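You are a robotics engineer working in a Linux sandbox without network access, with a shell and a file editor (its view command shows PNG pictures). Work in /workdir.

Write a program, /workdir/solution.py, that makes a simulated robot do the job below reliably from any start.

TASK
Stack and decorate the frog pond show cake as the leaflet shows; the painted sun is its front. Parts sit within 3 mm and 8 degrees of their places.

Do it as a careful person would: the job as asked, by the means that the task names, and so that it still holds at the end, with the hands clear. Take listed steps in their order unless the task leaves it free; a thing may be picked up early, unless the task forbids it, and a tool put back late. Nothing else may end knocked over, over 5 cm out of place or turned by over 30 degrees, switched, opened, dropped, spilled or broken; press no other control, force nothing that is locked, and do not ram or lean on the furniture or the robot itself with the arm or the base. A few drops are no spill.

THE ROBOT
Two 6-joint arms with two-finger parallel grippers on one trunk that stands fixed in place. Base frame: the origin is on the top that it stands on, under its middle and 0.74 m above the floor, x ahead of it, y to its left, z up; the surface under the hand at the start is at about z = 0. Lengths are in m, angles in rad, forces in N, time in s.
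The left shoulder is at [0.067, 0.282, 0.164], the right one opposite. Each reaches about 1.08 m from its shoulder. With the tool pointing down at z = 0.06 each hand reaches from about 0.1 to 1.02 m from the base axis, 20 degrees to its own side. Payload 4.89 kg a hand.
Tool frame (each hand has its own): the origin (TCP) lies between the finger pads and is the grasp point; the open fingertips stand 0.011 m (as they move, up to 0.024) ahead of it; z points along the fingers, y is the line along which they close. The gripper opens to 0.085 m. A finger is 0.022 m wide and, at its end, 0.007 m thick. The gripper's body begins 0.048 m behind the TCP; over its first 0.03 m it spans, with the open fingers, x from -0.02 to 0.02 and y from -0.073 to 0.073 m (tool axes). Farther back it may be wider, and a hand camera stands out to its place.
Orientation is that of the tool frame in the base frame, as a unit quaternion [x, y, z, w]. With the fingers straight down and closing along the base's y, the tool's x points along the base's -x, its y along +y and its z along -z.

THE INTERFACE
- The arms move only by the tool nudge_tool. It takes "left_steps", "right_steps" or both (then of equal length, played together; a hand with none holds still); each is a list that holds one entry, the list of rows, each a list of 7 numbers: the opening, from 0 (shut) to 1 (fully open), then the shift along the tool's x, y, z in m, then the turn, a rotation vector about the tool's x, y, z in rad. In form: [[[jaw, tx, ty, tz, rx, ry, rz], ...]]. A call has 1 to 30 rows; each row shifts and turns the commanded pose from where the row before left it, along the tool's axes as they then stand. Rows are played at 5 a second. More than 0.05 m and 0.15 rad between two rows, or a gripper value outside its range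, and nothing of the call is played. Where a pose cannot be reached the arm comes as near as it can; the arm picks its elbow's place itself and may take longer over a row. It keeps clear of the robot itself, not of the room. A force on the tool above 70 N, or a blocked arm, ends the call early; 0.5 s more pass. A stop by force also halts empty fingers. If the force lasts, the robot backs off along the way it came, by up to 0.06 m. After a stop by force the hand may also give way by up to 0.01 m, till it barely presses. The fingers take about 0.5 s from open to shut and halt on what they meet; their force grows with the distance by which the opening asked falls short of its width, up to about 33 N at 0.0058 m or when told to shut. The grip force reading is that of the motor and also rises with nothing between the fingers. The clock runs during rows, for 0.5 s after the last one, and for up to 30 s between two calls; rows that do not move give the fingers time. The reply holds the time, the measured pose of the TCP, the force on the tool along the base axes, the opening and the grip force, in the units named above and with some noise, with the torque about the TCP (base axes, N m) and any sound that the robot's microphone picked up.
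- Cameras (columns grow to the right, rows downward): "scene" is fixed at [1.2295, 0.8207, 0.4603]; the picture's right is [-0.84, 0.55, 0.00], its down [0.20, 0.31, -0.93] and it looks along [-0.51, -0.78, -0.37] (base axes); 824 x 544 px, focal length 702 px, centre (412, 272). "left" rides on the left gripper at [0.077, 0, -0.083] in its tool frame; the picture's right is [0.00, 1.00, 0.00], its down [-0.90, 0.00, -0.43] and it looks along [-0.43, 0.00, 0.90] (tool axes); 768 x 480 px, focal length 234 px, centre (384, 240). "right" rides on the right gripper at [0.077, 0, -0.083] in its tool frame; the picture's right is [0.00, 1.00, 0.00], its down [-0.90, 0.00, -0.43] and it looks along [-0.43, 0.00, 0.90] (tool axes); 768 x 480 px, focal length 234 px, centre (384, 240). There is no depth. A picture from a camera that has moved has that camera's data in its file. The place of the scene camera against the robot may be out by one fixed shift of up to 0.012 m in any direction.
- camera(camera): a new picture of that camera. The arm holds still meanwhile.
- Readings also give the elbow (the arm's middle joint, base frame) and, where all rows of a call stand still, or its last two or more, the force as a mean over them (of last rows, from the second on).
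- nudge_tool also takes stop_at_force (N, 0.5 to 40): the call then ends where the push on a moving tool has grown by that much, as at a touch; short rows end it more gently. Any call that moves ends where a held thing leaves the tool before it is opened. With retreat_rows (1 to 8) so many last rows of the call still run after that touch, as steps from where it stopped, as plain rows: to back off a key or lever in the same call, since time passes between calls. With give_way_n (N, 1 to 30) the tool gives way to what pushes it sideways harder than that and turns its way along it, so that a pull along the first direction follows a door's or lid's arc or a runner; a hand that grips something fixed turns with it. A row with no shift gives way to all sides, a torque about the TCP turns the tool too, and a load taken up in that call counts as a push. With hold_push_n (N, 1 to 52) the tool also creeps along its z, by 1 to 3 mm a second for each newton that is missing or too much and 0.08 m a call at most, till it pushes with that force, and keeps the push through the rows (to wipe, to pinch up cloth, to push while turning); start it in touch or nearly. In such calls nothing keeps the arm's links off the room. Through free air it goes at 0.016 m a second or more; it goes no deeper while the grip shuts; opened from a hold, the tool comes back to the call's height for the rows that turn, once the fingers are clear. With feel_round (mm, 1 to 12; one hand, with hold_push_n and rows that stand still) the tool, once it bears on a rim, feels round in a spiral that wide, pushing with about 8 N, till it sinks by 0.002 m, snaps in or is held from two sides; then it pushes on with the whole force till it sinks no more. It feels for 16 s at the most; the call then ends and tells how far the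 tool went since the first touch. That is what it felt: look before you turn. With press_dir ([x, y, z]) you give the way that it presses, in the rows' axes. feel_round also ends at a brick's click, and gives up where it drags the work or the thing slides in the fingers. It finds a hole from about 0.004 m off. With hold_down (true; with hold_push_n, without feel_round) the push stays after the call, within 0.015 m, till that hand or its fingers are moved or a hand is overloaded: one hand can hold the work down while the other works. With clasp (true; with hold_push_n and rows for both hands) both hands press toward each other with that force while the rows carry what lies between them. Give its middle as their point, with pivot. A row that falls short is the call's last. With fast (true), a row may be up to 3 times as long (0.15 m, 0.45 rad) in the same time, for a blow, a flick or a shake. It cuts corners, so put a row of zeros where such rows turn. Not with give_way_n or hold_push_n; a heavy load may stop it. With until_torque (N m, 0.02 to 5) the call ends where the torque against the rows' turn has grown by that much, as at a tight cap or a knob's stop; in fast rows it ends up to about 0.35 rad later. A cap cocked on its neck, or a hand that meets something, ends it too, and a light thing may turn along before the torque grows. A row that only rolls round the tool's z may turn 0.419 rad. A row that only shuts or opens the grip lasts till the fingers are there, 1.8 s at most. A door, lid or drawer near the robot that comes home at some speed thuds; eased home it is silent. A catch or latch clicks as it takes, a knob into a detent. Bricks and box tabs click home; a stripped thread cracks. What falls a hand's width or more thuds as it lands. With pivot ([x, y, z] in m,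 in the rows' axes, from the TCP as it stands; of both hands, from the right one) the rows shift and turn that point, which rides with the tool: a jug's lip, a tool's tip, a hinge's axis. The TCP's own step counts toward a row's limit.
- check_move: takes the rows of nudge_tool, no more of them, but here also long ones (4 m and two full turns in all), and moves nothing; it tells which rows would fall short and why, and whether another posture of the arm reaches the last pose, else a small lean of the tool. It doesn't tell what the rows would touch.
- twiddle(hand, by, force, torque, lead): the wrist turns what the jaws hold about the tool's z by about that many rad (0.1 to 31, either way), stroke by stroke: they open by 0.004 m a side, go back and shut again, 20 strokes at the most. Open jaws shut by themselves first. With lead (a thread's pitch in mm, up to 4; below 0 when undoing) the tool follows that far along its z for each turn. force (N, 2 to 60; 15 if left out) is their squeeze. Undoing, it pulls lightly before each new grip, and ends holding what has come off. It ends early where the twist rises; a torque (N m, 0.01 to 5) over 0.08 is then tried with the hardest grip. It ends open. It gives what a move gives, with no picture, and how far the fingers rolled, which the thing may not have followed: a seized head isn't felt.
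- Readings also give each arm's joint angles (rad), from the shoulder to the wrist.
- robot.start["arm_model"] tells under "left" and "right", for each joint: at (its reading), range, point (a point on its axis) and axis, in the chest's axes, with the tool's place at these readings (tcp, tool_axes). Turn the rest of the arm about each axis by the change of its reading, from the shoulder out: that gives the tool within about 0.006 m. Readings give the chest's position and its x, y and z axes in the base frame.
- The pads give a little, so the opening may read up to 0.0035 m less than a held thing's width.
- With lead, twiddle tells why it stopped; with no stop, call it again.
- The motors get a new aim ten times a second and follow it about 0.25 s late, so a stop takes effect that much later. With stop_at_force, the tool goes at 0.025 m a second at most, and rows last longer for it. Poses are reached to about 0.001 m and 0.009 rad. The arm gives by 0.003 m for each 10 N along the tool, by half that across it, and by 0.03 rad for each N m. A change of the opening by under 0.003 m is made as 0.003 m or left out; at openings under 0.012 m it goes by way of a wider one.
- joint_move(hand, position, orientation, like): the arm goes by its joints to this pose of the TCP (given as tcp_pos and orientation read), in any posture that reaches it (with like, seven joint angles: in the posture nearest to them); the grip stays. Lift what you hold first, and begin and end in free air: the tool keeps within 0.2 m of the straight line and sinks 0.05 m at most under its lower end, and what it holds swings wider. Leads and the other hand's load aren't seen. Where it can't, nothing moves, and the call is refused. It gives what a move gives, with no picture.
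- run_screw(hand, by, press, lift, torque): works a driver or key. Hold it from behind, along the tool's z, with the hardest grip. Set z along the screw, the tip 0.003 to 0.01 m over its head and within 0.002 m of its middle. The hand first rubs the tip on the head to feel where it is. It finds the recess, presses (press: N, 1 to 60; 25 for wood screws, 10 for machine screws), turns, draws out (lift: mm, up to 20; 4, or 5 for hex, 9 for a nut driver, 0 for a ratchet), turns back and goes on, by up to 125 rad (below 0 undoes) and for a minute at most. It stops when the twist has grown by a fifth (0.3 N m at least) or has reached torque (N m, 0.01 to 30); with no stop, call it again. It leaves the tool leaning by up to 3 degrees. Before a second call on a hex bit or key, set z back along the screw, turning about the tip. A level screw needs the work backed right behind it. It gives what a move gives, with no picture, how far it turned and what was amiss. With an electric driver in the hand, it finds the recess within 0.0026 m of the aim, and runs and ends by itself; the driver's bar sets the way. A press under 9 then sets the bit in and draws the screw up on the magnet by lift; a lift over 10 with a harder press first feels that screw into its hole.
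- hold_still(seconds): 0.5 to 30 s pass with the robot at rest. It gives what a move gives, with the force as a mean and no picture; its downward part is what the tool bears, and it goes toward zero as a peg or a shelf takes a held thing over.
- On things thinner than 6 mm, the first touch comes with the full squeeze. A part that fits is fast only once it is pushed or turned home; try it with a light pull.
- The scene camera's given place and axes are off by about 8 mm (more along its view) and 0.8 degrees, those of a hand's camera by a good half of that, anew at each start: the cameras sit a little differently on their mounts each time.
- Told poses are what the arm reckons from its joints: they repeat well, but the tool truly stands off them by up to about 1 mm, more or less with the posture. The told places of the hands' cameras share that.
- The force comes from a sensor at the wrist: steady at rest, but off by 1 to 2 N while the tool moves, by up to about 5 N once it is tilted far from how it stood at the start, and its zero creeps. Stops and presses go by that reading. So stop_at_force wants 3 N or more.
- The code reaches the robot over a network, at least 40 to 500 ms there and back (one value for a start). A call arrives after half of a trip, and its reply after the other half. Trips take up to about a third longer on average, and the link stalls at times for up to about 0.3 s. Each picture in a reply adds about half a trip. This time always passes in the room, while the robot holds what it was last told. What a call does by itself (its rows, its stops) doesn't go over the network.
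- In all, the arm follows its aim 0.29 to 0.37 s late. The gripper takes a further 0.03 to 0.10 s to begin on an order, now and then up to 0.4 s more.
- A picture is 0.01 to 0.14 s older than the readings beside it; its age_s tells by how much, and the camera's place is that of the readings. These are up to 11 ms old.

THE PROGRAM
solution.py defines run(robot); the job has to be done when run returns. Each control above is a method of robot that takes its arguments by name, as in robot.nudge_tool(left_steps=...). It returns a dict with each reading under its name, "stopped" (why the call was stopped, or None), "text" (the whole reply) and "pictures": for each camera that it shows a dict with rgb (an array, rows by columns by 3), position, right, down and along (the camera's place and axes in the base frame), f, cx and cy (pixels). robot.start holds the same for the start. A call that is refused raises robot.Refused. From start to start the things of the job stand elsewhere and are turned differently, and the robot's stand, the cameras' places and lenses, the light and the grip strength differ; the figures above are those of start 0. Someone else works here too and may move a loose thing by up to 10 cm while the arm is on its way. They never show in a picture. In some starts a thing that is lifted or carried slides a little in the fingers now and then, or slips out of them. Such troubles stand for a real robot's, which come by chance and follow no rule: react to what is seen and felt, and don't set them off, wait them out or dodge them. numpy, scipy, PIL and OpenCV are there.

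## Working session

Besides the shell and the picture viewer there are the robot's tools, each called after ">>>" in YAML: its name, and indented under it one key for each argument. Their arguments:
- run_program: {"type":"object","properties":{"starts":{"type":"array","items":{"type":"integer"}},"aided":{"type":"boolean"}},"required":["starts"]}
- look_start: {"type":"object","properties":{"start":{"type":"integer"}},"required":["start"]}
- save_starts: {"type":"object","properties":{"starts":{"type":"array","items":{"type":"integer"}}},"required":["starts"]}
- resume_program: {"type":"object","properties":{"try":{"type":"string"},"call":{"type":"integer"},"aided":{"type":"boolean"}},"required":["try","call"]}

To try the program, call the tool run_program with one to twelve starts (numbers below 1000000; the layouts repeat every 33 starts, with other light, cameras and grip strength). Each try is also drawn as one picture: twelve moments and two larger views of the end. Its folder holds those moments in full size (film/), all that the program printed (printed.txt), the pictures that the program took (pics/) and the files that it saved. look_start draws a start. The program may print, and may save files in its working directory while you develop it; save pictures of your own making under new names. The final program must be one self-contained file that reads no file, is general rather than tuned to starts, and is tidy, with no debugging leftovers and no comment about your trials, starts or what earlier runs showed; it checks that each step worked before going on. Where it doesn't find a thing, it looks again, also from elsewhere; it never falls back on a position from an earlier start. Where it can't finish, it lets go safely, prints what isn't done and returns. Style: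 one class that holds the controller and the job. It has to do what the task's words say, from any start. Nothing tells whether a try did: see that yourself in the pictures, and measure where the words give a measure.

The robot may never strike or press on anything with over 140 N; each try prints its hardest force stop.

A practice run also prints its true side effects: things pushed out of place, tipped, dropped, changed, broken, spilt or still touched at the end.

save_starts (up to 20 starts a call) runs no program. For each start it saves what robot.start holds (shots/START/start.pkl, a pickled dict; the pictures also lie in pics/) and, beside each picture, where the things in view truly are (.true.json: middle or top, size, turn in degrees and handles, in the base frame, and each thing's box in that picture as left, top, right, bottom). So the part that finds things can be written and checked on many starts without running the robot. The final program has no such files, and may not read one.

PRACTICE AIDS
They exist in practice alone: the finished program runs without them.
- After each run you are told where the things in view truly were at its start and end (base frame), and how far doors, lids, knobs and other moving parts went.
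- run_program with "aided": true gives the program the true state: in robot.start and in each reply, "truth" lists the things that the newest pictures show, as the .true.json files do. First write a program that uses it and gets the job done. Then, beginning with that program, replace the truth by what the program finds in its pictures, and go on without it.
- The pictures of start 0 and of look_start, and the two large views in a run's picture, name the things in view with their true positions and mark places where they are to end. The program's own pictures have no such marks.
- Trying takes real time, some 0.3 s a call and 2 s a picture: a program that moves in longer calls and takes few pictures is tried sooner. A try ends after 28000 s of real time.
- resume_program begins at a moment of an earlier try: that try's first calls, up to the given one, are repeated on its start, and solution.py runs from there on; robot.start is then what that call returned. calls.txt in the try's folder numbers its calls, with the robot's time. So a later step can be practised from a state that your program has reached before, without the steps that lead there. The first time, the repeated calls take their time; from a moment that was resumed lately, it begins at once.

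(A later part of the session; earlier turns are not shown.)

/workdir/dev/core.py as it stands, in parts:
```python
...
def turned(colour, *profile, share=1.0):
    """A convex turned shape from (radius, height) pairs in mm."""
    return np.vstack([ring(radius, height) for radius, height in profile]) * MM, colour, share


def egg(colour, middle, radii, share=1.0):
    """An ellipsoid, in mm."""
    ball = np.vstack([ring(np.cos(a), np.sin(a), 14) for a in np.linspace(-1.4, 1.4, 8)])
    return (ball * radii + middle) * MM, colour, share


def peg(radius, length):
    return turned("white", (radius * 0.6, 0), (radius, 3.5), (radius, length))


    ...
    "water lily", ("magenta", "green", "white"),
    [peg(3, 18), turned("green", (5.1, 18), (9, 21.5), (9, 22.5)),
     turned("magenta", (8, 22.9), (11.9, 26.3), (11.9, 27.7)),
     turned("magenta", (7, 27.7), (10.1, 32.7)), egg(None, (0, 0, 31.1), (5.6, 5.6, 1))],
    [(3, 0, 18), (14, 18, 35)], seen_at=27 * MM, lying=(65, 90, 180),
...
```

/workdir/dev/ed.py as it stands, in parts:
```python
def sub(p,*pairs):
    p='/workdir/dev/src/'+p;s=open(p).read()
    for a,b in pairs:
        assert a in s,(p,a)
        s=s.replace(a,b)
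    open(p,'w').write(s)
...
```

```bash
cd /workdir/dev; cat src/80_job.py; cat hooks.py
```

```text
    # ------------------------------------------------------------ planning a grip

    def pick_cost(self, hand, part_kind, tool, bodies):
        if tool[2, 2] > -0.28:
            return np.inf
        cost = self.crowding(hand, [tool, backed(tool, 0.02), backed(tool, HOVER)],
                             self.hand_balls(part_kind.width + PICK_GAP), bodies)
        if cost < np.inf:
            cost += 0.3 * self.crowding(hand, [tool, shifted(tool, Z * LIFT)], self.hand_balls(part_kind.width), bodies)
        across = max(0, HANDS[hand] * (self.cake.frame[1, 3] - tool[1, 3]) - 0.08)
        return cost + 15 * across + 0.05 * np.linalg.norm(turn_of(self.tool(hand)[:3, :3].T @ tool[:3, :3]))

    def place_cost(self, hand, site, tool, bodies):
        if tool[2, 2] > -0.28:
            return np.inf
        return self.crowding(hand, [tool, backed(tool, 0.02), backed(tool, HOVER), shifted(tool, Z * (site.depth + HOVER))],
                             self.hand_balls(site.kind.width + RELEASE_GAP), bodies)

    def plan(self, hand, part, sites, limit=np.inf):
        """The cheapest grip that takes a part to one of some sites at less than a limit, or None."""
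        part_kind, bodies, seats, best = part.kind, self.bodies(part), seats_of(sites), None
        fingers, hull = self.hand_balls(part_kind.width + PICK_GAP), hull_of(part_kind, np.eye(4))
        least_place = 0.0
        for effort, *grip in GRIPS:
            if effort + least_place >= limit:
                break
            straight, places = grip_on(part_kind, *grip), {}
            short = standoff(part_kind, straight) * bool(sites[0].depth)
            if short > part_kind.peg / 2 or clearances(balls_at(inverse(straight), fingers), hull, 0.01).min() < MM:
                continue
            for spin in grip_spins(part):
                in_hand = spun(straight, spin)
                tool = part.frame @ inverse(in_hand)
                cost = effort + 100 * short + self.pick_cost(hand, part_kind, tool, bodies)
                for site, seat in seats if cost + least_place < limit else ():
                    place = shifted(seat, Z * short) @ inverse(in_hand)
                    key = (place.round(3) + 0.0).tobytes()
                    if key not in places:
                        places[key] = self.place_cost(hand, site, place, bodies)
                    if cost + places[key] < limit:
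                        limit = cost + places[key]
                        best = Record(cost=limit, tool=tool, in_hand=in_hand, hand=hand, part=part, sites=sites)
            if best and places:
                least_place = max(least_place, min(*places.values(), best.cost) - 0.8)
        return best

    def board_sites(self, part_kind):
        """The free holes in the boards that fit a kind of part."""
        sites = [site_for(part_kind, board, hole, board.holes)
                 for board in self.boards for hole in board.holes if hole[3] == part_kind.bore]
        bodies = [body for part in self.loose() for body in hull_of(part.kind, part.frame)]
        return [site for site in sites
                if all(distance_to(body, carry(site.base.frame @ site.seat, Z * (site.depth + 0.008))) > 0.025
                       for body in bodies)]

    def table_sites(self, part):
        """Roomy places on the table where a part may be laid on its side, or a tier stood up."""
        points = self.cake.frame[:3, 3] * (1, 0, 0) + [
            (x, y, 0.02) for x in np.arange(-0.15, 0.16, 0.03) for y in np.arange(-0.45, 0.46, 0.03)]
        room = np.min([distance_to(body, points) for body in self.barriers() + self.bodies(part)[len(self.barriers()) + 1:]]
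                      + [(self.table.half - np.abs(carry(inverse(self.table.frame), points)[:, :2])).min(1) - 0.05], axis=0)
        sites = []
        for _ in range(3):
            spot = points[np.argmax(np.minimum(room, 0.09) - 0.03 * np.linalg.norm(points - part.frame[:3, 3], axis=1))]
            room[np.linalg.norm(points - spot, axis=1) < 0.12] = -1
            for tilt in part.kind.lying[0] + np.array([0, 8]) if part.kind.bore else [0]:
                for yaw in SPINS[::2]:
                    seat = pose(spot, turn(Z * yaw) @ turn(Y * np.radians(tilt))) @ pose(-part.kind.middle)
                    seat = shifted(seat, Z * (MM - carry(seat, part.kind.balls[:, :3])[:, 2].min()))
                    spins = (0, np.pi) if part.kind.round else SPINS
                    sites.append(Record(kind=part.kind, base=Record(frame=np.eye(4)), seat=seat, marks=(), spins=spins, depth=0))
        return sites

    def choose(self, sites):
        """The plan for the next part: straight to a site or, at a price, to a rest where it can be taken anew."""
        part_kind = sites[0].kind
        parts = sorted((part for part in self.loose() if part.kind is part_kind),
                       key=lambda part: (upright(part.frame), part.frame[1, 3]))
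        for batch in ([part for part in parts if not upright(part.frame)], parts):
            best = None
            for stage, price in enumerate((0, 2.5, 12)):
                for part in batch:
                    if best and best.cost < max(price + 1, 3.5) or stage and part.rests >= 3:
                        continue
                    targets = (sites if stage == 0 else self.board_sites(part_kind) if stage == 1
                               else self.table_sites(part))
                    for hand in self.hands_for(part.frame[:3, 3]) if targets else ():
                        extra = price + 2 * part.failures[hand] + 20 * bool(stage and upright(part.frame))
                        plan = self.plan(hand, part, targets, best.cost - extra if best else np.inf)
                        if plan:
                            best, plan.cost = plan, plan.cost + extra
                        if best and best.cost < 3.5:
                            break
            if best:
                return best
        raise Setback(f"no {part_kind.name} can be found and gripped")

    # ------------------------------------------------------------ picking

    def pick(self, hand, part, sites):
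        """Look closely at a part, take it and lift it."""
        name, views = part.kind.name, []
        goal = self.vantage(hand, carry(part.frame, part.kind.middle), yaws=(0.9, -0.9, 0), distance=0.17)
        self.opening[hand] = part.kind.width + PICK_GAP
        for _ in range(5):
            if goal is not None:
                self.travel(hand, goal)
                views = views[-2:] + [self.watch(hand)]
                if not self.known(part) or not self.refit(part, views):
                    self.forget(part)
                    raise Setback(f"the {name} is not where it was")
                if len(self.missing()) > self.unseen:
                    raise Setback("a part has been moved")
            plan = self.plan(hand, part, sites)
            if plan is None:
                raise Setback(f"there is no grip on the {name}")
            goal = backed(plan.tool, HOVER)
            if len(views) > 1 and len(line(self.tool(hand), goal, 0.012, 0.3)) == 1:
                break
        self.travel(hand, goal)
        self.move(hand, line(goal, plan.tool, 0.012))
        self.settle(hand, plan.tool, 0.5 * MM)
        self.picked_at = self.tool(hand)
        part.in_hand = shifted(plan.in_hand, (inverse(self.picked_at) @ plan.tool)[:3, 3] * (1, 0, 1))
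        self.held[hand] = part
        self.set_opening(hand, 0)
        self.shift(hand, Z * LIFT, still=0)
        if not self.holds(hand):
            raise Setback(f"the {name} was missed")

    def holds(self, hand):
        return self.gap(hand) > 0.004

    def check_grip(self, hand, view):
        """Fit the held part's place in the hand to a view; returns how far its tip has moved aside."""
        part, tool = self.held[hand], self.tool(hand)
        part_kind, before = part.kind, tool @ part.in_hand
        windows = self.windows(part, [view], before)
        if likeness(windows, part_kind, before)[1] < 0.2:
            return 0.0
        across, pivot = tool[:3, 1], carry(before, Z * part_kind.grip_at)
        ahead, yaw = unit(np.cross(across, Z)), [(Z, 0.2)] * (not part_kind.round)
        sliding = freedom([(across, 0.0008), (Z, 0.005)], [(ahead, 0.01)] + yaw)
        turning = freedom([(ahead, 0.004), (across, 0.002), (Z, 0.006)], [(across, 0.2), (ahead, 0.03)] + yaw)

        def fitted(start, ways, handicap):
            frame = fit_part(windows, part_kind, start, ways, pivot=pivot)
            return likeness(windows, part_kind, frame)[0] - handicap, frame

        fits = [fitted(shifted(before, -Z * slide), sliding, 3 * slide) for slide in (0, 0.008)]
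        fits.append(fitted(max(fits, key=lambda fit: fit[0])[1], turning, 0.06))
        if max(fit[0] for fit in fits) < part_kind.sure:
            fits += [fitted(pose(pivot, turn(across * angle)) @ pose(-pivot) @ before, turning, 0.1)
                     for angle in (-0.9, -0.6, -0.3, 0.3, 0.6, 0.9)]
        part.score, frame = max(fits, key=lambda fit: fit[0])
        if part.score < 0.8 * part_kind.likeness:
            raise Setback(f"the {part_kind.name} does not show in the hand")
        part.in_hand = inverse(tool) @ frame
        return np.linalg.norm((frame - before)[:2, 3])

    # ------------------------------------------------------------ placing

    def best_seat(self, hand, sites):
        """The site and the frame on its base that suit the present grip best."""
        part, bodies, here = self.held[hand], self.bodies(), self.tool(hand)

        def cost(option):
            tool = release_pose(*option, part.in_hand)
            return (self.place_cost(hand, option[0], tool, bodies) + 2 * np.linalg.norm((tool - here)[:2, 3])
                    + 0.2 * np.linalg.norm(turn_of(here[:3, :3].T @ tool[:3, :3])))

        site, seat = min(seats_of(sites), key=cost)
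        if cost((site, seat)) == np.inf:
            raise Setback(f"the {part.kind.name} can not be placed with this grip")
        return site, inverse(site.base.frame) @ seat

    def aim(self, site, view):
        """Correct the frame of a site's base by the holes that a view shows; False if it shows none."""
        frame, found = fit_holes([view], site.base.frame, site.marks, leeway=(0.004, 0.004, 0.0002, 0.003))
        if found and site.base is self.cake:
            self.move_cake(frame)
        elif found:
            site.base.frame = frame
        return bool(found) or not site.marks

    def aim_from_aside(self, hand, site):
        """Aim with the camera over the site, where the held part does not hide it."""
        for yaws in ((0, 0.5, -0.5), (1.4, -1.4)):
            views = self.look_at(hand, carry(site.base.frame, site.seat[:3, 3] + Z * site.depth), yaws=yaws, distance=0.25)
            self.check_supports(hand, views)
            if any(self.aim(site, view) for view in views):
                return
        raise Setback(f"the place for the {site.kind.name} does not show")

    def put(self, hand, sites):
        """Take the held part to one of some sites, seat it and let go."""
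        part, aimed = self.held[hand], False
        if part.kind is MIDDLE_TIER and sites[0].marks:
            self.aim_from_aside(hand, sites[0])
            aimed = True
        for _ in range(5):
            site, seat = self.best_seat(hand, sites)
            self.travel(hand, shifted(site.base.frame @ seat, Z * (site.depth + HOVER)) @ inverse(part.in_hand))
            view = self.look(hand)
            if not self.holds(hand):
                raise Setback(f"the {part.kind.name} has slipped out")
            slid = self.check_grip(hand, view)
            if self.cake_strayed(view):
                self.find_cake_again(hand, view)
            elif not (aimed or self.aim(site, view)):
                self.aim_from_aside(hand, site)
                aimed = True
            elif slid < 0.003:
                break
        else:
            raise Setback(f"the {part.kind.name} can not be lined up")
        seat = site.base.frame @ seat
        if site.depth:
            self.insert(hand, seat @ inverse(part.in_hand), site.depth, standoff(part.kind, part.in_hand))
        else:
            self.set_down(hand, seat @ inverse(part.in_hand))
        part.frame = seat
        self.release(hand)
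        if site.depth:
            self.confirm(hand, part, site)
        else:
            self.forget(part)

    def lower(self, hand, height, free):
        """Lower the tool gently to a height, giving way to a hole's mouth; True if it bears on something."""
        for _ in range(4):
            here = self.tool(hand)
            stopped = self.play(hand, line(here, shifted(here, Z * (height - here[2, 3])), 0.002), still=3, stop_at_force=6)
            if not self.holds(hand):
                raise Setback("the part has slipped out")
            push = self.force(hand) - free
            aside = np.linalg.norm(push[:2])
            if stopped or push[2] < 1.8 or aside < max(0.45 * push[2], 1) or self.tool(hand)[2, 3] < height + 0.0005:
                break
            self.shift(hand, push * (1, 1, 0) * 0.6 * MM / aside)
        return bool(stopped) or push[2] >= 1.8

    def insert(self, hand, home, depth, short):
        """Lower the held part home, or to `short` of it, feeling round for the hole if it does not go in."""
        floor, mouth = home[2, 3], home[2, 3] + depth
        for peck, shift in enumerate(PECKS):
            self.settle(hand, shifted(home, shift + Z * (depth + 0.004)))
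            if peck == 0:
                self.move(hand, [], still=3)
                free = self.force(hand)
            if not self.lower(hand, mouth - 0.003, free):
                bears = self.lower(hand, floor + short if short > MM else floor - 0.0015, free)
                if not bears and short <= MM and not self.lower(hand, floor - 0.004, free):
                    raise Setback("nothing bears the part")
                if self.tool(hand)[2, 3] < floor + 0.6 * depth:
                    return self.check_entry(hand) if peck else None
            if peck == 0 and self.tool(hand)[2, 3] > mouth + 0.0025:
                raise Setback("the part bears too early")
            self.shift(hand, Z * (mouth + 0.006 - self.tool(hand)[2, 3]), still=0)
        raise Setback("the hole was not found")

    def check_entry(self, hand):
        """Make sure that the held part went in rather than gave way in the fingers."""
        if self.check_grip(hand, self.look(hand)) > 0.004:
            raise Setback("the part has turned in the hand")

    def set_down(self, hand, goal):
        self.settle(hand, shifted(goal, Z * 0.01), MM)
        self.play(hand, line(self.tool(hand), goal, 0.002), stop_at_force=4)

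    def release(self, hand):
        self.set_opening(hand, min(self.gap(hand) + RELEASE_GAP, OPEN))
        self.held[hand] = None
        self.shift(hand, -HOVER * self.tool(hand)[:3, 2], 0.015)

    def confirm(self, hand, part, site):
        """Look at a part that has been let go; it is forgotten if it does not show in its site."""
        part_kind, seat = part.kind, part.frame
        floor = seat[2, 3] + site.depth * bool(part_kind.bore)
        ways = freedom([(X, 0.0004), (Y, 0.0004), (Z, 0.004)], [(Z, 0.2)] * (not part_kind.round))
        views = [self.watch(hand)]
        for yaws in ((0.9, -0.9, 0), (-1.4, 1.4), None):
            windows = self.windows(part, views)
            if windows:
                part.frame = fit_part(windows, part_kind, seat, ways, floor)
                part.score, judged = likeness(windows, part_kind, part.frame, floor)
                if part_kind.round and likeness(windows, part_kind, seat, floor)[0] > part.score - 0.08:
                    part.frame = seat
                if self.known(part) and judged > 0.3 and part.score > part_kind.likeness and (
                        yaws is None or site.base is not self.cake or sits_in(part, site)):
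                    return
            if yaws:
                views += self.look_at(hand, carry(seat, part_kind.middle), yaws=yaws)
        self.forget(part)

    # ------------------------------------------------------------ setbacks

    def recover(self):
        """Draw the hands out of whatever they were at, and note a part that has been lost."""
        for hand in HANDS:
            part, tool = self.held[hand], self.tool(hand)
            if part is None and tool[2, 3] > 0.3:
                continue
            away = shifted(tool, Z * LIFT) if part else backed(tool, HOVER)
            cramped = clearances(balls_at(tool, self.present_balls(hand)), self.bodies(), 0.02).min() < 0.015
            self.play(hand, line(tool, away, 0.012) if cramped else [], still=4)
            if part and not self.holds(hand):
                self.held[hand], part.frame = None, tool @ part.in_hand
                self.forget(part)

    def deliver(self, hand, sites):
        """Put the held part into a site; failing that, into a board or back where it was."""
        part = self.held[hand]
        for targets in (sites, sites, sites, self.board_sites(part.kind)):
            if self.held[hand] and targets:
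                try:
                    self.put(hand, targets)
                    part.rests += targets[0].base is not self.cake
                except Setback as setback:
                    print(f"setback: {setback}")
                    self.recover()
        self.put_back(hand)

    def put_back(self, hand):
        part = self.held[hand]
        if part:
            self.travel(hand, shifted(self.picked_at, Z * LIFT))
            self.play(hand, line(self.tool(hand), self.picked_at, 0.002), stop_at_force=4)
            part.frame = self.tool(hand) @ part.in_hand
            self.release(hand)
            self.forget(part)

    # ------------------------------------------------------------ the job

    def vacant(self, sites):
        """Those sites that still lack their part; parts that sit in theirs are noted as placed."""
        for site in sites:
            for part in self.loose():
                if part.kind is site.kind and sits_in(part, site):
                    part.placed = site.filled = True
        return [site for site in sites if not site.filled]

    def fill(self, sites):
        """Put a part of the right kind into each of some sites."""
        for _ in range(8 + 3 * len(sites)):
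            try:
                for hand in HANDS:
                    self.put_back(hand)
                if len(self.missing()) > self.unseen or not any(part.kind is sites[0].kind for part in self.loose()):
                    self.search_again()
                if self.vacant(sites):
                    plan = self.choose(self.vacant(sites))
                    plan.part.failures[plan.hand] += 1
                    self.pick(plan.hand, plan.part, plan.sites)
                    plan.part.failures[plan.hand] -= 1
                    self.deliver(plan.hand, plan.sites)
            except Setback as setback:
                print(f"setback: {setback}")
                self.recover()
            if not self.vacant(sites):
                return
        raise Setback(f"the {sites[0].kind.name} can not be placed")

    def steps(self):
        """The leaflet's steps, each as its sites and the holes by which the cake is known meanwhile."""
        def sites(part_kind, mouths, marks, spins=SPINS):
            return [site_for(part_kind, self.cake, mouth, marks, spins) for mouth in mouths]

        return [(sites(PILLAR, PILLAR_HOLES, CAKE_HOLES), CAKE_HOLES),
                (sites(PAD, PAD_HOLES, CAKE_HOLES), CAKE_HOLES + PILLAR_TOPS),
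                (sites(LILY, LILY_HOLES, CAKE_HOLES), CAKE_HOLES + PILLAR_TOPS),
                (sites(BULRUSH, BULRUSH_HOLES, CAKE_HOLES), CAKE_HOLES + PILLAR_TOPS),
                (sites(MIDDLE_TIER, [(0, 0, PILLAR_TOPS[0][2])], PILLAR_TOPS, SPINS[::6]), PILLAR_TOPS),
                (sites(SMALL_TIER, [DOWEL_TOP], CANDLE_HOLES), CANDLE_HOLES),
                (sites(FROG, [FROG_HOLE], [FROG_HOLE], [0]), CANDLE_HOLES + [FROG_HOLE]),
                (sites(CANDLE, CANDLE_HOLES, CANDLE_HOLES), CANDLE_HOLES)]

    def finish(self):
        """Empty both hands and take them out of the way."""
        for hand in HANDS:
            for action in (self.put_back, lambda hand: self.follow(hand, self.parking(hand))):
                try:
                    action(hand)
                except Setback as setback:
                    print(f"setback: {setback}")

    def build(self):
        """Do the whole job, and say what is left undone."""
        try:
            self.survey()
            for sites, self.marks in self.steps():
                self.fill(sites)
        except Setback as setback:
            print(f"giving up: {setback}")
        self.finish()
        for part_kind, count in STOCK:
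            placed = sum(part.placed and part.kind is part_kind for part in self.parts)
            if placed < count:
                print(f"not done: {count - placed} x {part_kind.name}")


def run(robot):
    CakeBuilder(robot).build()


# ---- practice hooks
import pickle, time, traceback
np.set_printoptions(precision=4, suppress=True, linewidth=200)
KINDS = {k.name: k for k, _ in STOCK}
LOG = []
def note(*a):
    with open('notes.txt', 'a') as f: print(*a, file=f)
def snapshot(b):
    ps = [{**vars(p), 'kind': p.kind.name} for p in b.parts]
    for p in ps:
        p.pop('site', None)
    return pickle.loads(pickle.dumps(dict(parts=ps, held={h: next((i for i, p in enumerate(b.parts) if p is b.held[h]), None) for h in HANDS},
        reading={k: v for k, v in b.reading.items() if k not in ('pictures', 'text', 'arm_model')},
        **{k: getattr(b, k) for k in ('opening', 'mount', 'offset', 'cake', 'table', 'leaflet', 'boards')})))
class Spy:
    def __init__(s, r): s.r = r; s.n = 0; s.start = r.start; s.Refused = r.Refused
    def __getattr__(s, k):
        def f(**kw):
            o = getattr(s.r, k)(**kw); s.n += 1
            if k == 'camera':
                P = dict(o['pictures'][kw['camera']]); P.pop('rgb')
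                LOG.append(dict(n=s.n, hand=kw['camera'], pic=P, by=[f.name for f in traceback.extract_stack()[-5:-1]], state=snapshot(s.b)))
            elif o.get('stopped'): note('  call', s.n, 'STOP', o['stopped'])
            return o
        return f
def run(robot):
    spy = Spy(robot); b = spy.b = CakeBuilder(spy)
    t = time.process_time()
    try:
        main(b)
    except Exception:
        note(traceback.format_exc()); print(traceback.format_exc()[-300:])
    finally:
        LOG.append(dict(n=spy.n, hand=None, state=snapshot(b))); pickle.dump(LOG, open('log.pkl', 'wb'))
        note('cpu', round(time.process_time() - t), 'sim', b.reading['time'], 'calls', spy.n, 'pics', len(LOG))
def traced(name, after):
    f = getattr(CakeBuilder, name)
    def g(self, *a, **k):
        pre = dict(cake=self.cake and self.cake.frame.copy(), ih={h: p and p.in_hand.copy() for h, p in self.held.items()}, n=self.robot.n)
        if name == 'aim': pre['base'] = a[0].base.frame.copy()
        o = f(self, *a, **k); after(self, o, pre, *a); return o
    setattr(CakeBuilder, name, g)
mm = lambda v: (np.asarray(v) * 1e3).round(1)
dg = lambda f: round(np.degrees(angle_between(Z, f[:3, 2])), 1)
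traced('pick', lambda b, o, pre, h, p, s: note(f'PICK {pre["n"]}-{b.robot.n} pic{len(LOG)-1}', h, p.kind.name, mm(p.frame[:3, 3]), dg(p.frame), 'sc', round(p.score, 2), 'lean', round(180 - dg(p.in_hand)), 'gap', mm(b.gap(h)), 'Fz', round(b.force(h)[2], 1)))
traced('check_grip', lambda b, o, pre, h, v: note(f'  grip pic{len(LOG)-1}', mm((b.held[h].in_hand - pre['ih'][h])[:3, 3]), np.degrees(turn_of(b.held[h].in_hand[:3, :3] @ pre['ih'][h][:3, :3].T)).round(1), 'sc', round(b.held[h].score, 2)))
traced('aim', lambda b, o, pre, s, v: note('  aim', o, mm((s.base.frame - pre['base'])[:3, 3])))
traced('insert', lambda b, o, pre, h, home, d: note('  in', mm((b.tool(h) - home)[:3, 3]), 'F', b.force(h).round(1), 'calls', b.robot.n - pre['n']))
traced('find_cake_again', lambda b, o, pre, h, v: note('CAKE', b.robot.n, mm((b.cake.frame - pre['cake'])[:3, 3])))
traced('forget', lambda b, o, pre, p: note('FORGET', b.robot.n, f'pic{len(LOG)-1}', p.kind.name, mm(p.frame[:3, 3]), round(p.score, 2)))
```

```bash
cd /workdir/dev; cat lg.py t3.py ed.py vu.py t6.py; ls ../runs; ls ../runs/010_start2 | head -20
```

```text
from core import *
import core,pickle,glob,json,os,sys,time
from PIL import Image
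from vu import sheet
np.set_printoptions(precision=4,suppress=True,linewidth=200)
KINDS={k.name:k for k,_ in STOCK}
class Fake:
    def __init__(s,st,pic): s.start=st['reading'];s.pic=pic
    def camera(s,camera): return {'pictures':{camera:s.pic}}
class Run:
    def __init__(s,name):
        s.dir=sorted(glob.glob(f'/workdir/runs/{name}'))[-1];s.L=pickle.load(open(s.dir+'/log.pkl','rb'))
        s.files=sorted((f for f in glob.glob(s.dir+'/pics/*.png') if not os.path.basename(f).startswith('000_')),key=lambda f:int(os.path.basename(f).split('_')[0]))
    def builder(s,i=-1,pic=None):
        st=pickle.loads(pickle.dumps(s.L[i]['state']));b=CakeBuilder(Fake(st,pic))
        for k in('opening','mount','offset','cake','table','leaflet','boards'): setattr(b,k,st[k])
        if isinstance(b.leaflet,np.ndarray): b.leaflet=Record(frame=b.leaflet,doubt=0.002)
        b.parts=[Record(**{**p,'kind':KINDS[p['kind']]}) for p in st['parts']]
        b.held={h:None if j is None else b.parts[j] for h,j in st['held'].items()}
        return b
    def rgb(s,i): return np.array(Image.open(s.files[i]).convert('RGB'))
    def view(s,i):
        e=s.L[i];pic=dict(e['pic'],rgb=s.rgb(i));b=s.builder(i,pic);f=s.L[-1]['state'];b.mount,b.offset=f['mount'],f['offset']
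        v=b.look(e['hand']) if e['hand']!='scene' else view_of(pic);v.rgb=pic['rgb'];v.hand=e['hand']
        if e['hand']!='scene': v.tool=b.tool(e['hand'])
        return v
def outline(v,parts=(),bodies=(),k=2):
    im=cv2.resize(v.rgb,None,fx=k,fy=k,interpolation=cv2.INTER_CUBIC)
    def poly(P,c):
        if ((P-v.frame[:3,3])@v.frame[:3,2]).min()<0.02: return
        px=(project(v,P)+.5)*k-.5;cv2.polylines(im,[cv2.convexHull((np.clip(px,-3000,3000)*8).astype(np.int32))],True,c,1,cv2.LINE_AA,3)
    for p in parts:
        for sh in p.kind.shapes: poly(carry(p.frame,sh[0]),(0,0,255))
    for b in bodies:
        h=b.half;poly(carry(b.frame,np.vstack([ring(h[0],-h[1]),ring(h[0],h[1])]) if len(h)==2 else h*(2*np.indices((2,2,2)).reshape(3,-1).T-1)),(255,0,0))
    return im
def crop(v,pt,size=0.05,parts=(),px=300):
    c=project(v,pt);r=size*v.f/np.linalg.norm(pt-v.frame[:3,3]);k=px/(2*r)
    w=Record(frame=v.frame,f=v.f*k,centre=(v.centre-c)*k+px/2)
    w.rgb=cv2.warpAffine(v.rgb,np.array([[k,0,px/2-k*c[0]],[0,k,px/2-k*c[1]]]),(px,px),flags=cv2.INTER_CUBIC)
    return outline(w,parts,k=1)
def deg(f): return round(np.degrees(angle_between(Z,f[:3,2])),1)
def tri(obs):
    A=np.zeros((3,3));b=np.zeros(3)
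    for v,px in obs:
        d=sight(v,np.array(px,float));M=np.eye(3)-np.outer(d,d);A+=M;b+=M@v.frame[:3,3]
    return np.linalg.solve(A,b)
def panel(v,p,bodies,floor=-1,px=192):
    m=carry(p.frame,p.kind.middle);w=window_on(v,m,p.kind.radius+8*MM,p.kind.colours,bodies)
    warp=lens(v)@v.frame[:3,:3].T@w.frame[:3,:3]@np.linalg.inv(lens(w))
    rgb=cv2.warpPerspective(v.rgb,warp,(192,192),flags=cv2.INTER_CUBIC|cv2.WARP_INVERSE_MAP);rgb=(255*(rgb/255.)**0.7).astype(np.uint8)
    def c(a): a=np.dstack([a,np.zeros((WINDOW,WINDOW,3))])[...,:3];return cv2.resize((a*200).astype(np.uint8)+(50*(1-w.counts.min(2)))[...,None].astype(np.uint8),(192,192),interpolation=cv2.INTER_LINEAR)
    return cv2.resize(np.vstack([rgb,c(w.seen),c(drawn(w,p.kind,p.frame,floor))]),(px,3*px))
from lg import *
def resurvey(name,verbose=True):
    r=Run(name);b=r.builder();s=int(r.dir.split('start')[-1])
    idx=[i for i,e in enumerate(r.L[:-1]) if e['hand']!='scene' and ('survey' in e['by'] or 'calibrate' in e['by'] or 'search' in e['by'])]
    V=[r.view(i) for i in idx]
    for h in HANDS:
        vs=[v for v in V if v.hand==h]
        for v in vs: v.told=shifted(v.told,-b.offset[h]);v.frame=v.told
        fits=[cake_in(v,heading(b.cake.frame))[1] for v in vs];found=[i for f in fits if len(f)>=6 for i in f]
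        m,f,miss=fit_mount(found,b.cake.frame)
        off=Z*(CAKE_TOP-f[2,3]) if h=='left' else b.cake.frame[:3,3]-f[:3,3];b.cake.frame=shifted(f,off)
        if verbose: print(h,[len(f) for f in fits],m[:3,3],np.degrees(turn_of(m[:3,:3])).round(2),round(miss,2),off,np.degrees(heading(f)).round(2))
        for v in vs: v.told=shifted(v.told,off);v.frame=v.told@m
    b.boards=[Record(frame=find_board(V,p),half=p.half,holes=p.holes) for p in BOARDS]
    b.parts=[];t=time.time();b.discover(V)
    return r,b,V,s
def compare(b,s,all=True):
    truth=json.load(open(f'../shots/{s%33}/pics/000_scene.true.json'))['things']
    for p in b.parts:
        P=carry(p.frame,p.kind.points);m=(P.min(0)+P.max(0))/2 if deg(p.frame)>20 else carry(p.frame,p.kind.middle);tt=min(truth,key=lambda q:np.linalg.norm(q['centre']-m));d=(m-tt['centre'])*1e3
        ok=np.linalg.norm(d)<30
        if all or p.score<0.6 or deg(p.frame)>8 or ok and (np.linalg.norm(d)>4 or p.kind.name[-3:]!=tt['name'][-3:]):
            print(' ',p.kind.name,m.round(3),deg(p.frame),round(p.score,2),*((tt['name'][-6:],d.round(1),tt['tilt']) if ok else ()))
    print(s,'missing',[k.name for k in b.missing()])
if __name__=='__main__':
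    for n in sys.argv[1:]:
        r,b,V,s=resurvey(n);compare(b,s)
def sub(p,*pairs):
    p='/workdir/dev/src/'+p;s=open(p).read()
    for a,b in pairs:
        assert a in s,(p,a)
        s=s.replace(a,b)
    open(p,'w').write(s)
def between(p,a,b,new):
    p='/workdir/dev/src/'+p;s=open(p).read();i=s.index(a);j=s.index(b,i) if b else len(s)
    open(p,'w').write(s[:i]+new+s[j:])
import pickle,numpy as np,cv2
from PIL import Image,ImageDraw
def sheet(ims,name,cols=2,labels=None):
    h=max(i.shape[0] for i in ims);w=max(i.shape[1] for i in ims)
    rows=(len(ims)+cols-1)//cols
    W=np.zeros((rows*h,cols*w,3),np.uint8)
    for k,i in enumerate(ims):
        i=np.ascontiguousarray(i if i.ndim==3 else np.dstack([i]*3)).copy()
        if labels: cv2.putText(i,str(labels[k]),(3,14),0,0.5,(255,0,0),1,cv2.LINE_AA)
        W[k//cols*h:k//cols*h+i.shape[0],k%cols*w:k%cols*w+i.shape[1]]=i
    Image.fromarray(W).save('/workdir/v/'+name+'.png')
def zoom(im,x0,y0,x1,y1,k):
    return cv2.resize(im[y0:y1,x0:x1],None,fx=k,fy=k,interpolation=cv2.INTER_CUBIC)
from scipy.spatial.transform import Rotation as Rot
def ray(P,u,v): return P['along']+P['right']*(u-P['cx'])/P['f']+P['down']*(v-P['cy'])/P['f']
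def proj(P,X):
    d=X-P['position']; z=d@P['along']; return np.stack([P['cx']+P['f']*(d@P['right'])/z,P['cy']+P['f']*(d@P['down'])/z],-1)
def tri(obs):
    A=np.zeros((3,3));b=np.zeros(3)
    for P,u,v in obs:
        d=ray(P,u,v);d/=np.linalg.norm(d);M=np.eye(3)-np.outer(d,d);A+=M;b+=M@P['position']
    return np.linalg.solve(A,b)
def fix(P,x):
    R=np.stack([P['right'],P['down'],P['along']],1);U,_,V=np.linalg.svd(R);R=U@V
    R2=R@Rot.from_rotvec(x[3:6]).as_matrix();Q=dict(P)
    Q.update(position=P['position']+R@x[:3],right=R2[:,0],down=R2[:,1],along=R2[:,2])
    if len(x)>6: Q['f']=P['f']*(1+x[6])
    return Q
def warp(P,c,ex,ey,w,h,res):
    gx=np.arange(-w,w+1e-9,res);gy=np.arange(-h,h+1e-9,res)
    X=c+gx[None,:,None]*ex+gy[:,None,None]*ey
    uv=proj(P,X).astype(np.float32)-0.5
    return cv2.remap(P['rgb'],uv[...,0],uv[...,1],cv2.INTER_CUBIC),X
def grid(P,c,ex,ey,w,h,res,step=0.005,gain=1,off=(0,0)):
    im,X=warp(P,c+off[0]*ex+off[1]*ey,ex,ey,w,h,res)
    im=(255*(im/255.)**(1/gain)).astype(np.uint8);o=im.copy()
    for k in range(-60,61):
        x=int(round((k*step+w-off[0])/res));y=int(round((k*step+h-off[1])/res))
        cv2.line(o,(x,0),(x,9999),(0,0,255),1);cv2.line(o,(0,y),(9999,y),(0,0,255),1)
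    im=(0.75*im+0.25*o).astype(np.uint8)
    for k in range(-60,61,2):
        x=int(round((k*step+w-off[0])/res));y=int(round((k*step+h-off[1])/res))
        cv2.putText(im,'%g'%round(k*step*1e3,1),(x-6,im.shape[0]-3),0,0.35,(0,0,255),1,cv2.LINE_AA);cv2.putText(im,'%g'%round(-k*step*1e3,1),(0,y+3),0,0.35,(0,0,255),1,cv2.LINE_AA)
    return im
def side(P,c,w,h,res,**k):
    d=np.array(c)-P['position'];d[2]=0;d/=np.linalg.norm(d)
    return grid(P,np.array(c),np.array([d[1],-d[0],0]),np.array([0,0,-1.]),w,h,res,**k)
from lg import *
r=Run('009_start0');N=len(r.L)-1
for i in range(17,N-1,4):
    v=r.view(i);b=r.builder(i);h=r.L[i]['hand'];p=b.held[h];tool=v.tool;f0=tool@p.in_hand
    if p.kind is MIDDLE_TIER: f0=shifted(f0,Z*0.0035)
    W=b.windows(p,[v],f0);x,y,z=tool[:3,:3].T;fx=unit(np.cross(y,Z));o=[]
    for ways in(freedom([(fx,0.0001),(y,0.0007),(Z,0.004)],[(y,0.003),(fx,0.01)]),freedom([(fx,0.004),(y,0.001),(Z,0.006)],[(y,0.1),(fx,0.02)])):
        f=fit_part(W,p.kind,f0,ways,pivot=carry(f0,Z*p.kind.grip_at));A=np.array([fx,y,Z])
        o+=[(A@(f-f0)[:3,3]*1e3).round(1),np.degrees(A@turn_of(f[:3,:3]@f0[:3,:3].T))[:2].round(1),np.round(likeness(W,p.kind,f)[0],2)]
    print(i,p.kind.name,np.round(likeness(W,p.kind,f0),2),*o)
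# frog yaw by view
b=r.builder(76);p=[p for p in b.parts if p.kind is FROG][0];print('frog',np.degrees(heading(p.frame)))
for i in range(1,N):
    v=r.view(i);b=r.builder(max(i,16));p=[p for p in b.parts if p.kind is FROG][0];f0=v.tool@p.in_hand if b.held[v.hand] is p else p.frame
    if np.linalg.norm((v.frame-f0)[:3,3])>0.3: continue
    W=b.windows(p,[v],f0)
    if not W: continue
    f=fit_part(W,FROG,f0,freedom([(X,.005),(Y,.005)],[(Z,.3)]));print(i,round(np.degrees(heading(f)),1),((f-f0)[:2,3]*1e3).round(1),np.round(likeness(W,FROG,f),2),round(np.linalg.norm((v.frame-f0)[:3,3]),2))
003_start0
004_start0
005_start1
005_start10
005_start11
005_start13
005_start16
005_start28
005_start3
005_start31
006_start0
006_start1
006_start3
007_start0
008_start0
009_start0
010_start10
010_start11
010_start13
010_start14
010_start15
010_start16
010_start18
010_start2
010_start27
010_start3
010_start8
010_start9
calls.txt
film
film.png
log.pkl
notes.txt
pics
printed.txt
solution.py
```

```bash
cd /workdir/dev; python - <<'E'
from ed import *
sub('30_models.py',
('''    [peg(3, 18), turned("green", (5.1, 18), (9, 21.5), (9, 22.5)),
     turned("magenta", (8, 22.9), (11.9, 26.3), (11.9, 27.7)),
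     turned("magenta", (7, 27.7), (10.1, 32.7)), egg(None, (0, 0, 31.1), (5.6, 5.6, 1))],''',
'''    [peg(2.6, 18), turned("green", (5.3, 18), (10.9, 23.2), (10.9, 24)),
     turned("magenta", (8.6, 23.4), (11.8, 25.9), (11.8, 27.7)),
     turned("magenta", (7, 27.7), (10.5, 32.5)), egg(None, (0, 0, 31.1), (5.6, 5.6, 1))],'''))
E
cat src/*.py > core.py
(timeout 560 python t3.py 010_start8 010_start9 010_start13 > o_a.txt 2>&1 &) ; timeout 560 python t3.py 010_start18 010_start27 010_start2 > o_b.txt 2>&1; sleep 10; cat o_a.txt o_b.txt
```

```text
left [11, 13, 13, 13, 9, 0, 0] [0.0029 0.0019 0.0119] [ 0.4  -0.25  1.11] 0.13 [-0.     -0.     -0.0003] 178.95
right [5, 13, 13, 13, 10, 0, 0] [-0.0019 -0.0031 -0.0106] [ 0.71 -0.13 -0.  ] 0.13 [ 0.0007  0.0001 -0.0019] 179.05
  middle tier [ 0.685 -0.411  0.048] 0.9 0.91 e tier [0.5 1.3 1. ] 0
  small tier [ 0.951 -0.385  0.023] 1.4 0.96 e tier [ 0.5 -0.1  0.5] 0
  bulrush [0.711 0.18  0.054] 0.5 0.72
  bulrush [0.707 0.242 0.054] 1.1 0.64
  bulrush [0.704 0.304 0.056] 0.6 0.55
  candle [ 0.839 -0.195  0.043] 1.8 0.62 candle [ 0.1  1.  -0.2] 0
  candle [ 0.837 -0.249  0.043] 1.8 0.64 candle [ 0.6  1.1 -0.1] 0
  candle [ 0.785 -0.194  0.041] 2.6 0.58 candle [ 0.2 -1.3 -2. ] 0
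  candle [ 0.782 -0.247  0.043] 1.0 0.51 candle [ 0.5  0.1 -0.3] 0
  pillar [ 0.953 -0.148  0.035] 0.9 0.91 pillar [-0.2  1.   1.4] 0
  pillar [ 0.812 -0.31   0.035] 1.6 0.91 pillar [0.2 1.5 1.1] 0
  pillar [ 0.97  -0.224  0.035] 0.4 0.89 pillar [-0.1  1.1  0.8] 0
  pillar [ 0.631 -0.033  0.035] 1.5 0.83 pillar [ 0.6 -0.1  0.7] 0
  water lily [0.866 0.394 0.018] 16.3 0.57 r lily [ 3.   2.2 -0.3] 0
  water lily [0.981 0.253 0.018] 11.3 0.6
  water lily [0.716 0.459 0.017] 12.1 0.7 r lily [ 2.2  2.6 -1.2] 0
  frog [0.963 0.374 0.024] 2.3 0.69
  lily pad [0.858 0.449 0.014] 2.4 0.73 ly pad [-0.1  0.  -0.4] 0
  lily pad [0.568 0.332 0.015] 1.9 0.82 ly pad [-0.  -0.9  0.9] 0
  lily pad [0.682 0.375 0.014] 5.9 0.76 ly pad [ 0.2 -1.4  0.1] 0
8 missing []
left [13, 13, 13, 13, 7, 0, 9, 10] [ 0.0062 -0.0002 -0.0193] [-0.12 -0.02  0.2 ] 0.2 [0.     0.     0.0002] 86.15
right [6, 13, 13, 13, 7, 0, 0] [-0.0025  0.0031  0.0034] [ 0.13  0.17 -0.07] 0.13 [ 0.0007  0.0001 -0.0008] 86.17
  middle tier [ 0.756 -0.349  0.047] 1.4 0.92 e tier [-0.7  0.4  0. ] 0
  small tier [ 0.619 -0.277  0.024] 2.1 0.97 e tier [0.4 0.5 0.6] 0
  bulrush [0.711 0.253 0.054] 0.2 0.75
  bulrush [0.712 0.315 0.054] 0.9 0.6
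  candle [ 0.855 -0.14   0.043] 0.9 0.57 candle [ 0.4 -0.  -0.2] 0
  candle [ 0.857 -0.194  0.042] 0.3 0.63 candle [ 0.3  0.3 -0.6] 0
  candle [ 0.909 -0.137  0.042] 0.9 0.6 candle [-0.2  0.8 -0.5] 0
  candle [ 0.911 -0.192  0.042] 0.8 0.58 candle [ 0.   0.3 -0.5] 0
  pillar [ 0.983 -0.059  0.034] 0.8 0.94 pillar [-0.4  0.   0.4] 0
  pillar [ 0.863 -0.306  0.035] 1.6 0.89 pillar [-0.3  0.3  0.9] 0
  pillar [ 0.91  -0.326  0.035] 1.2 0.91 pillar [-0.1  1.7  1.2] 0
  pillar [ 0.683 -0.129  0.035] 0.4 0.93 pillar [0.3 1.  0.9] 0
  water lily [0.666 0.147 0.013] 65.2 0.67 r lily [0.4 0.7 4. ] 65
  water lily [0.93  0.302 0.023] 8.7 0.58 r lily [ 1.8  0.7 -1.7] 0
  lily pad [0.969 0.153 0.013] 3.3 0.86 ly pad [ 0.2  1.2 -0.8] 0
  lily pad [0.627 0.232 0.015] 3.5 0.78 ly pad [-1.  -0.5  0.7] 0
  frog [0.721 0.424 0.023] 1.3 0.74
  lily pad [0.891 0.451 0.014] 4.9 0.7 ly pad [ 0.9 -0.1  0. ] 0
  water lily [0.768 0.46  0.019] 175.0 0.49
  bulrush [0.714 0.378 0.053] 5.7 0.37
9 missing []
left [11, 13, 13, 13, 7, 0, 0] [0.0011 0.0004 0.0051] [-0.5  -0.14 -0.5 ] 0.15 [-0.     -0.     -0.0009] 87.09
right [10, 13, 13, 13, 9, 0, 0] [-0.004   0.0038 -0.0049] [ 0.59  0.4  -0.05] 0.14 [ 0.0001  0.0005 -0.0016] 87.09
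  middle tier [ 0.725 -0.326  0.047] 1.0 0.88 e tier [-0.6  0.6  0.5] 0
  small tier [ 0.92  -0.329  0.023] 1.5 0.96 e tier [0.5 1.4 0.5] 0
  bulrush [0.721 0.24  0.054] 0.1 0.77
  bulrush [0.722 0.364 0.053] 0.2 0.63
  bulrush [0.721 0.302 0.054] 0.2 0.74
  candle [ 0.822 -0.186  0.043] 1.2 0.64 candle [-0.   0.9 -0. ] 0
  candle [ 0.822 -0.132  0.043] 0.5 0.63 candle [-0.   0.9 -0.5] 0
  candle [ 0.876 -0.186  0.043] 0.7 0.61 candle [0.1 0.9 0. ] 0
  candle [ 0.876 -0.132  0.042] 1.0 0.65 candle [ 0.   0.9 -0.6] 0
  pillar [ 0.928 -0.14   0.036] 0.4 0.86 pillar [0.  0.8 1.7] 0
  pillar [ 0.966 -0.19   0.035] 0.8 0.91 pillar [-0.7  1.1  1.1] 0
  pillar [ 0.649 -0.184  0.035] 0.4 0.92 pillar [0.1 1.3 1.2] 0
  pillar [ 0.561 -0.156  0.035] 0.8 0.89 pillar [-0.2  0.7  1.1] 0
  water lily [0.785 0.304 0.024] 3.3 0.66 r lily [-0.9 -0.  -0.7] 0
  water lily [0.642 0.415 0.015] 11.3 0.63
  lily pad [0.948 0.159 0.014] 3.7 0.87 ly pad [0.3 0.7 0.2] 0
  lily pad [0.641 0.301 0.014] 1.6 0.74 ly pad [-0.4  0.9 -0.5] 0
  frog [0.773 0.454 0.023] 4.6 0.65
  lily pad [0.764 0.178 0.016] 179.4 0.81 ly pad [-0.2  0.6  1.7] 180
  water lily [0.989 0.348 0.027] 64.3 0.53 r lily [7.8 1.3 9.3] 0
13 missing []
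left [12, 13, 13, 13, 8, 0, 8, 9, 0, 0, 0, 8] [ 0.0015 -0.0005  0.0023] [0.16 0.29 0.48] 0.18 [0.     0.     0.0011] 90.1
right [4, 13, 13, 13, 7, 0, 0, 11, 0, 0, 0, 6] [-0.0013 -0.0025  0.0138] [-0.32 -0.05  0.34] 0.19 [-0.0005  0.0012 -0.    ] 89.95
  middle tier [ 0.638 -0.339  0.047] 0.6 0.94 e tier [ 0.5  1.5 -0.1] 0
  small tier [ 0.909 -0.274  0.023] 1.6 0.95 e tier [-0.7  1.2 -0.1] 0
  bulrush [0.712 0.254 0.054] 0.5 0.76
  bulrush [0.712 0.316 0.054] 0.4 0.82
  bulrush [0.711 0.378 0.054] 0.6 0.71
  candle [ 0.843 -0.191  0.043] 3.1 0.61 candle [ 0.5  2.2 -0.3] 0
  candle [ 0.788 -0.191  0.043] 3.3 0.61 candle [-0.3  2.8 -0.2] 0
  candle [ 0.786 -0.137  0.043] 4.0 0.62 candle [-0.9  3.1  0.1] 0
  candle [ 0.842 -0.136  0.043] 5.0 0.56 candle [ 0.7  3.3 -0.2] 0
  pillar [ 0.94  -0.067  0.034] 1.1 0.94 pillar [-0.3  2.4  0.4] 0
  pillar [ 0.63  -0.023  0.035] 0.7 0.91 pillar [-0.1  2.2  1.1] 0
  pillar [0.628 0.051 0.035] 1.0 0.95 pillar [0.  1.6 0.6] 0
  pillar [ 0.943 -0.208  0.035] 2.3 0.82 pillar [-0.9  2.9  1.1] 0
  water lily [0.858 0.445 0.018] 6.0 0.59
  water lily [1.    0.244 0.018] 6.2 0.7 r lily [ 0.9  1.2 -0.3] 0
  frog [0.665 0.269 0.024] 1.0 0.89
  lily pad [0.959 0.378 0.014] 0.5 0.86 ly pad [-0.6  0.8  0.3] 0
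  lily pad [0.631 0.115 0.014] 2.8 0.91 ly pad [-0.6  1.1  0.4] 0
  lily pad [0.92  0.494 0.014] 3.4 0.76 ly pad [-0.4  2.   0. ] 0
  water lily [0.881 0.172 0.019] 178.6 0.67 r lily [-0.3  1.8  1.3] 180
18 missing []
left [9, 13, 13, 13, 10, 0, 0] [-0.0025  0.001  -0.0098] [ 0.33  0.48 -0.37] 0.18 [0.     0.     0.0003] 2.95
right [4, 13, 13, 13, 10, 0, 0] [-0.001   0.0003  0.0077] [ 0.06 -0.16 -0.06] 0.15 [ 0.0006 -0.0006  0.0004] 2.97
  middle tier [ 0.911 -0.439  0.047] 3.0 0.79 e tier [ 0.1 -0.4 -0.4] 0
  small tier [ 1.008 -0.225  0.023] 1.9 0.97 e tier [-0.4 -0.5  0.5] 0
  bulrush [0.684 0.224 0.053] 0.5 0.64
  bulrush [0.685 0.286 0.053] 0.8 0.62
  bulrush [0.685 0.348 0.055] 0.9 0.6
  candle [ 0.834 -0.189  0.042] 0.4 0.58 candle [ 0.2 -0.6 -0.5] 0
  candle [ 0.831 -0.242  0.043] 1.9 0.6 candle [ 0.4 -0.4 -0.4] 0
  candle [ 0.778 -0.24   0.041] 0.5 0.55 candle [ 0.6 -1.1 -1.7] 0
  candle [ 0.781 -0.187  0.041] 1.2 0.54 candle [ 0.5 -2.3 -2.2] 0
  pillar [ 0.903 -0.293  0.036] 0.7 0.92 pillar [0.3 0.2 1.5] 0
  pillar [ 0.788 -0.344  0.034] 0.9 0.94 pillar [0.4 0.  0.2] 0
  pillar [ 0.639 -0.128  0.035] 0.4 0.86 pillar [ 0.3 -0.1  0.5] 0
  pillar [ 0.676 -0.431  0.035] 1.6 0.94 pillar [ 0.2 -0.5  0.7] 0
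  water lily [0.718 0.418 0.016] 6.6 0.57 r lily [ 2.1 -0.2 -1.9] 0
  water lily [0.62  0.327 0.019] 22.2 0.56
  lily pad [ 0.971 -0.008  0.015] 0.5 0.89 ly pad [ 0.4 -0.4  0.8] 0
  lily pad [0.961 0.167 0.014] 2.0 0.81 ly pad [ 1.  -0.8  0. ] 0
  lily pad [0.8   0.377 0.02 ] 0.6 0.85 ly pad [ 0.8 -0.8 -0.8] 1
  frog [0.962 0.331 0.023] 4.5 0.68
  water lily [0.949 0.261 0.018] 12.0 0.5 r lily [ 1.5  1.  -0.2] 0
27 missing []
left [9, 13, 13, 13, 9, 0, 0] [-0.0022 -0.0028 -0.0046] [0.09 0.07 0.3 ] 0.14 [-0.     -0.     -0.0025] 92.85
right [4, 13, 13, 13, 9, 0, 0] [-0.0011 -0.0005 -0.0022] [-0.41 -0.06  0.15] 0.11 [ 0.0008  0.0008 -0.001 ] 92.9
  middle tier [ 0.734 -0.342  0.046] 2.5 0.85 e tier [ 1.1  0.7 -1.3] 0
  small tier [ 0.899 -0.261  0.023] 1.0 0.9 e tier [0.4 1.2 0.2] 0
  bulrush [0.712 0.316 0.053] 1.9 0.51
  bulrush [0.712 0.254 0.054] 0.3 0.69
  bulrush [0.708 0.376 0.056] 4.1 0.52
  candle [ 0.822 -0.132  0.043] 1.2 0.58 candle [ 0.3  0.7 -0.4] 0
  candle [ 0.877 -0.187  0.043] 1.3 0.6 candle [ 0.7  0.4 -0.4] 0
  candle [ 0.877 -0.132  0.042] 1.5 0.53 candle [ 0.8  0.9 -0.8] 0
  candle [ 0.822 -0.186  0.043] 0.9 0.6 candle [ 0.4  1.3 -0.2] 0
  pillar [ 0.62  -0.161  0.034] 2.6 0.72 pillar [-0.3  2.8  0.5] 0
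  pillar [0.635 0.226 0.036] 3.1 0.76 pillar [-1.   2.5  1.6] 0
  pillar [ 0.571 -0.178  0.035] 1.2 0.89 pillar [0.6 0.9 1. ] 0
  pillar [ 0.622 -0.121  0.035] 0.9 0.91 pillar [-0.1  1.6  0.9] 0
  water lily [ 0.952 -0.03   0.017] 7.2 0.74 r lily [ 1.7  0.6 -1.4] 0
  water lily [0.948 0.112 0.018] 8.3 0.73
  lily pad [0.986 0.346 0.016] 1.9 0.77 ly pad [-0.7  0.9  1.8] 0
  frog [0.65  0.359 0.023] 9.8 0.71
  lily pad [0.701 0.167 0.015] 175.8 0.81 ly pad [-0.3  1.2  0.6] 180
  lily pad [0.971 0.42  0.016] 1.7 0.69 ly pad [-0.5  0.7  1.5] 0
  water lily [0.716 0.475 0.019] 17.2 0.52 r lily [0.4 3.8 1.2] 0
2 missing []
```

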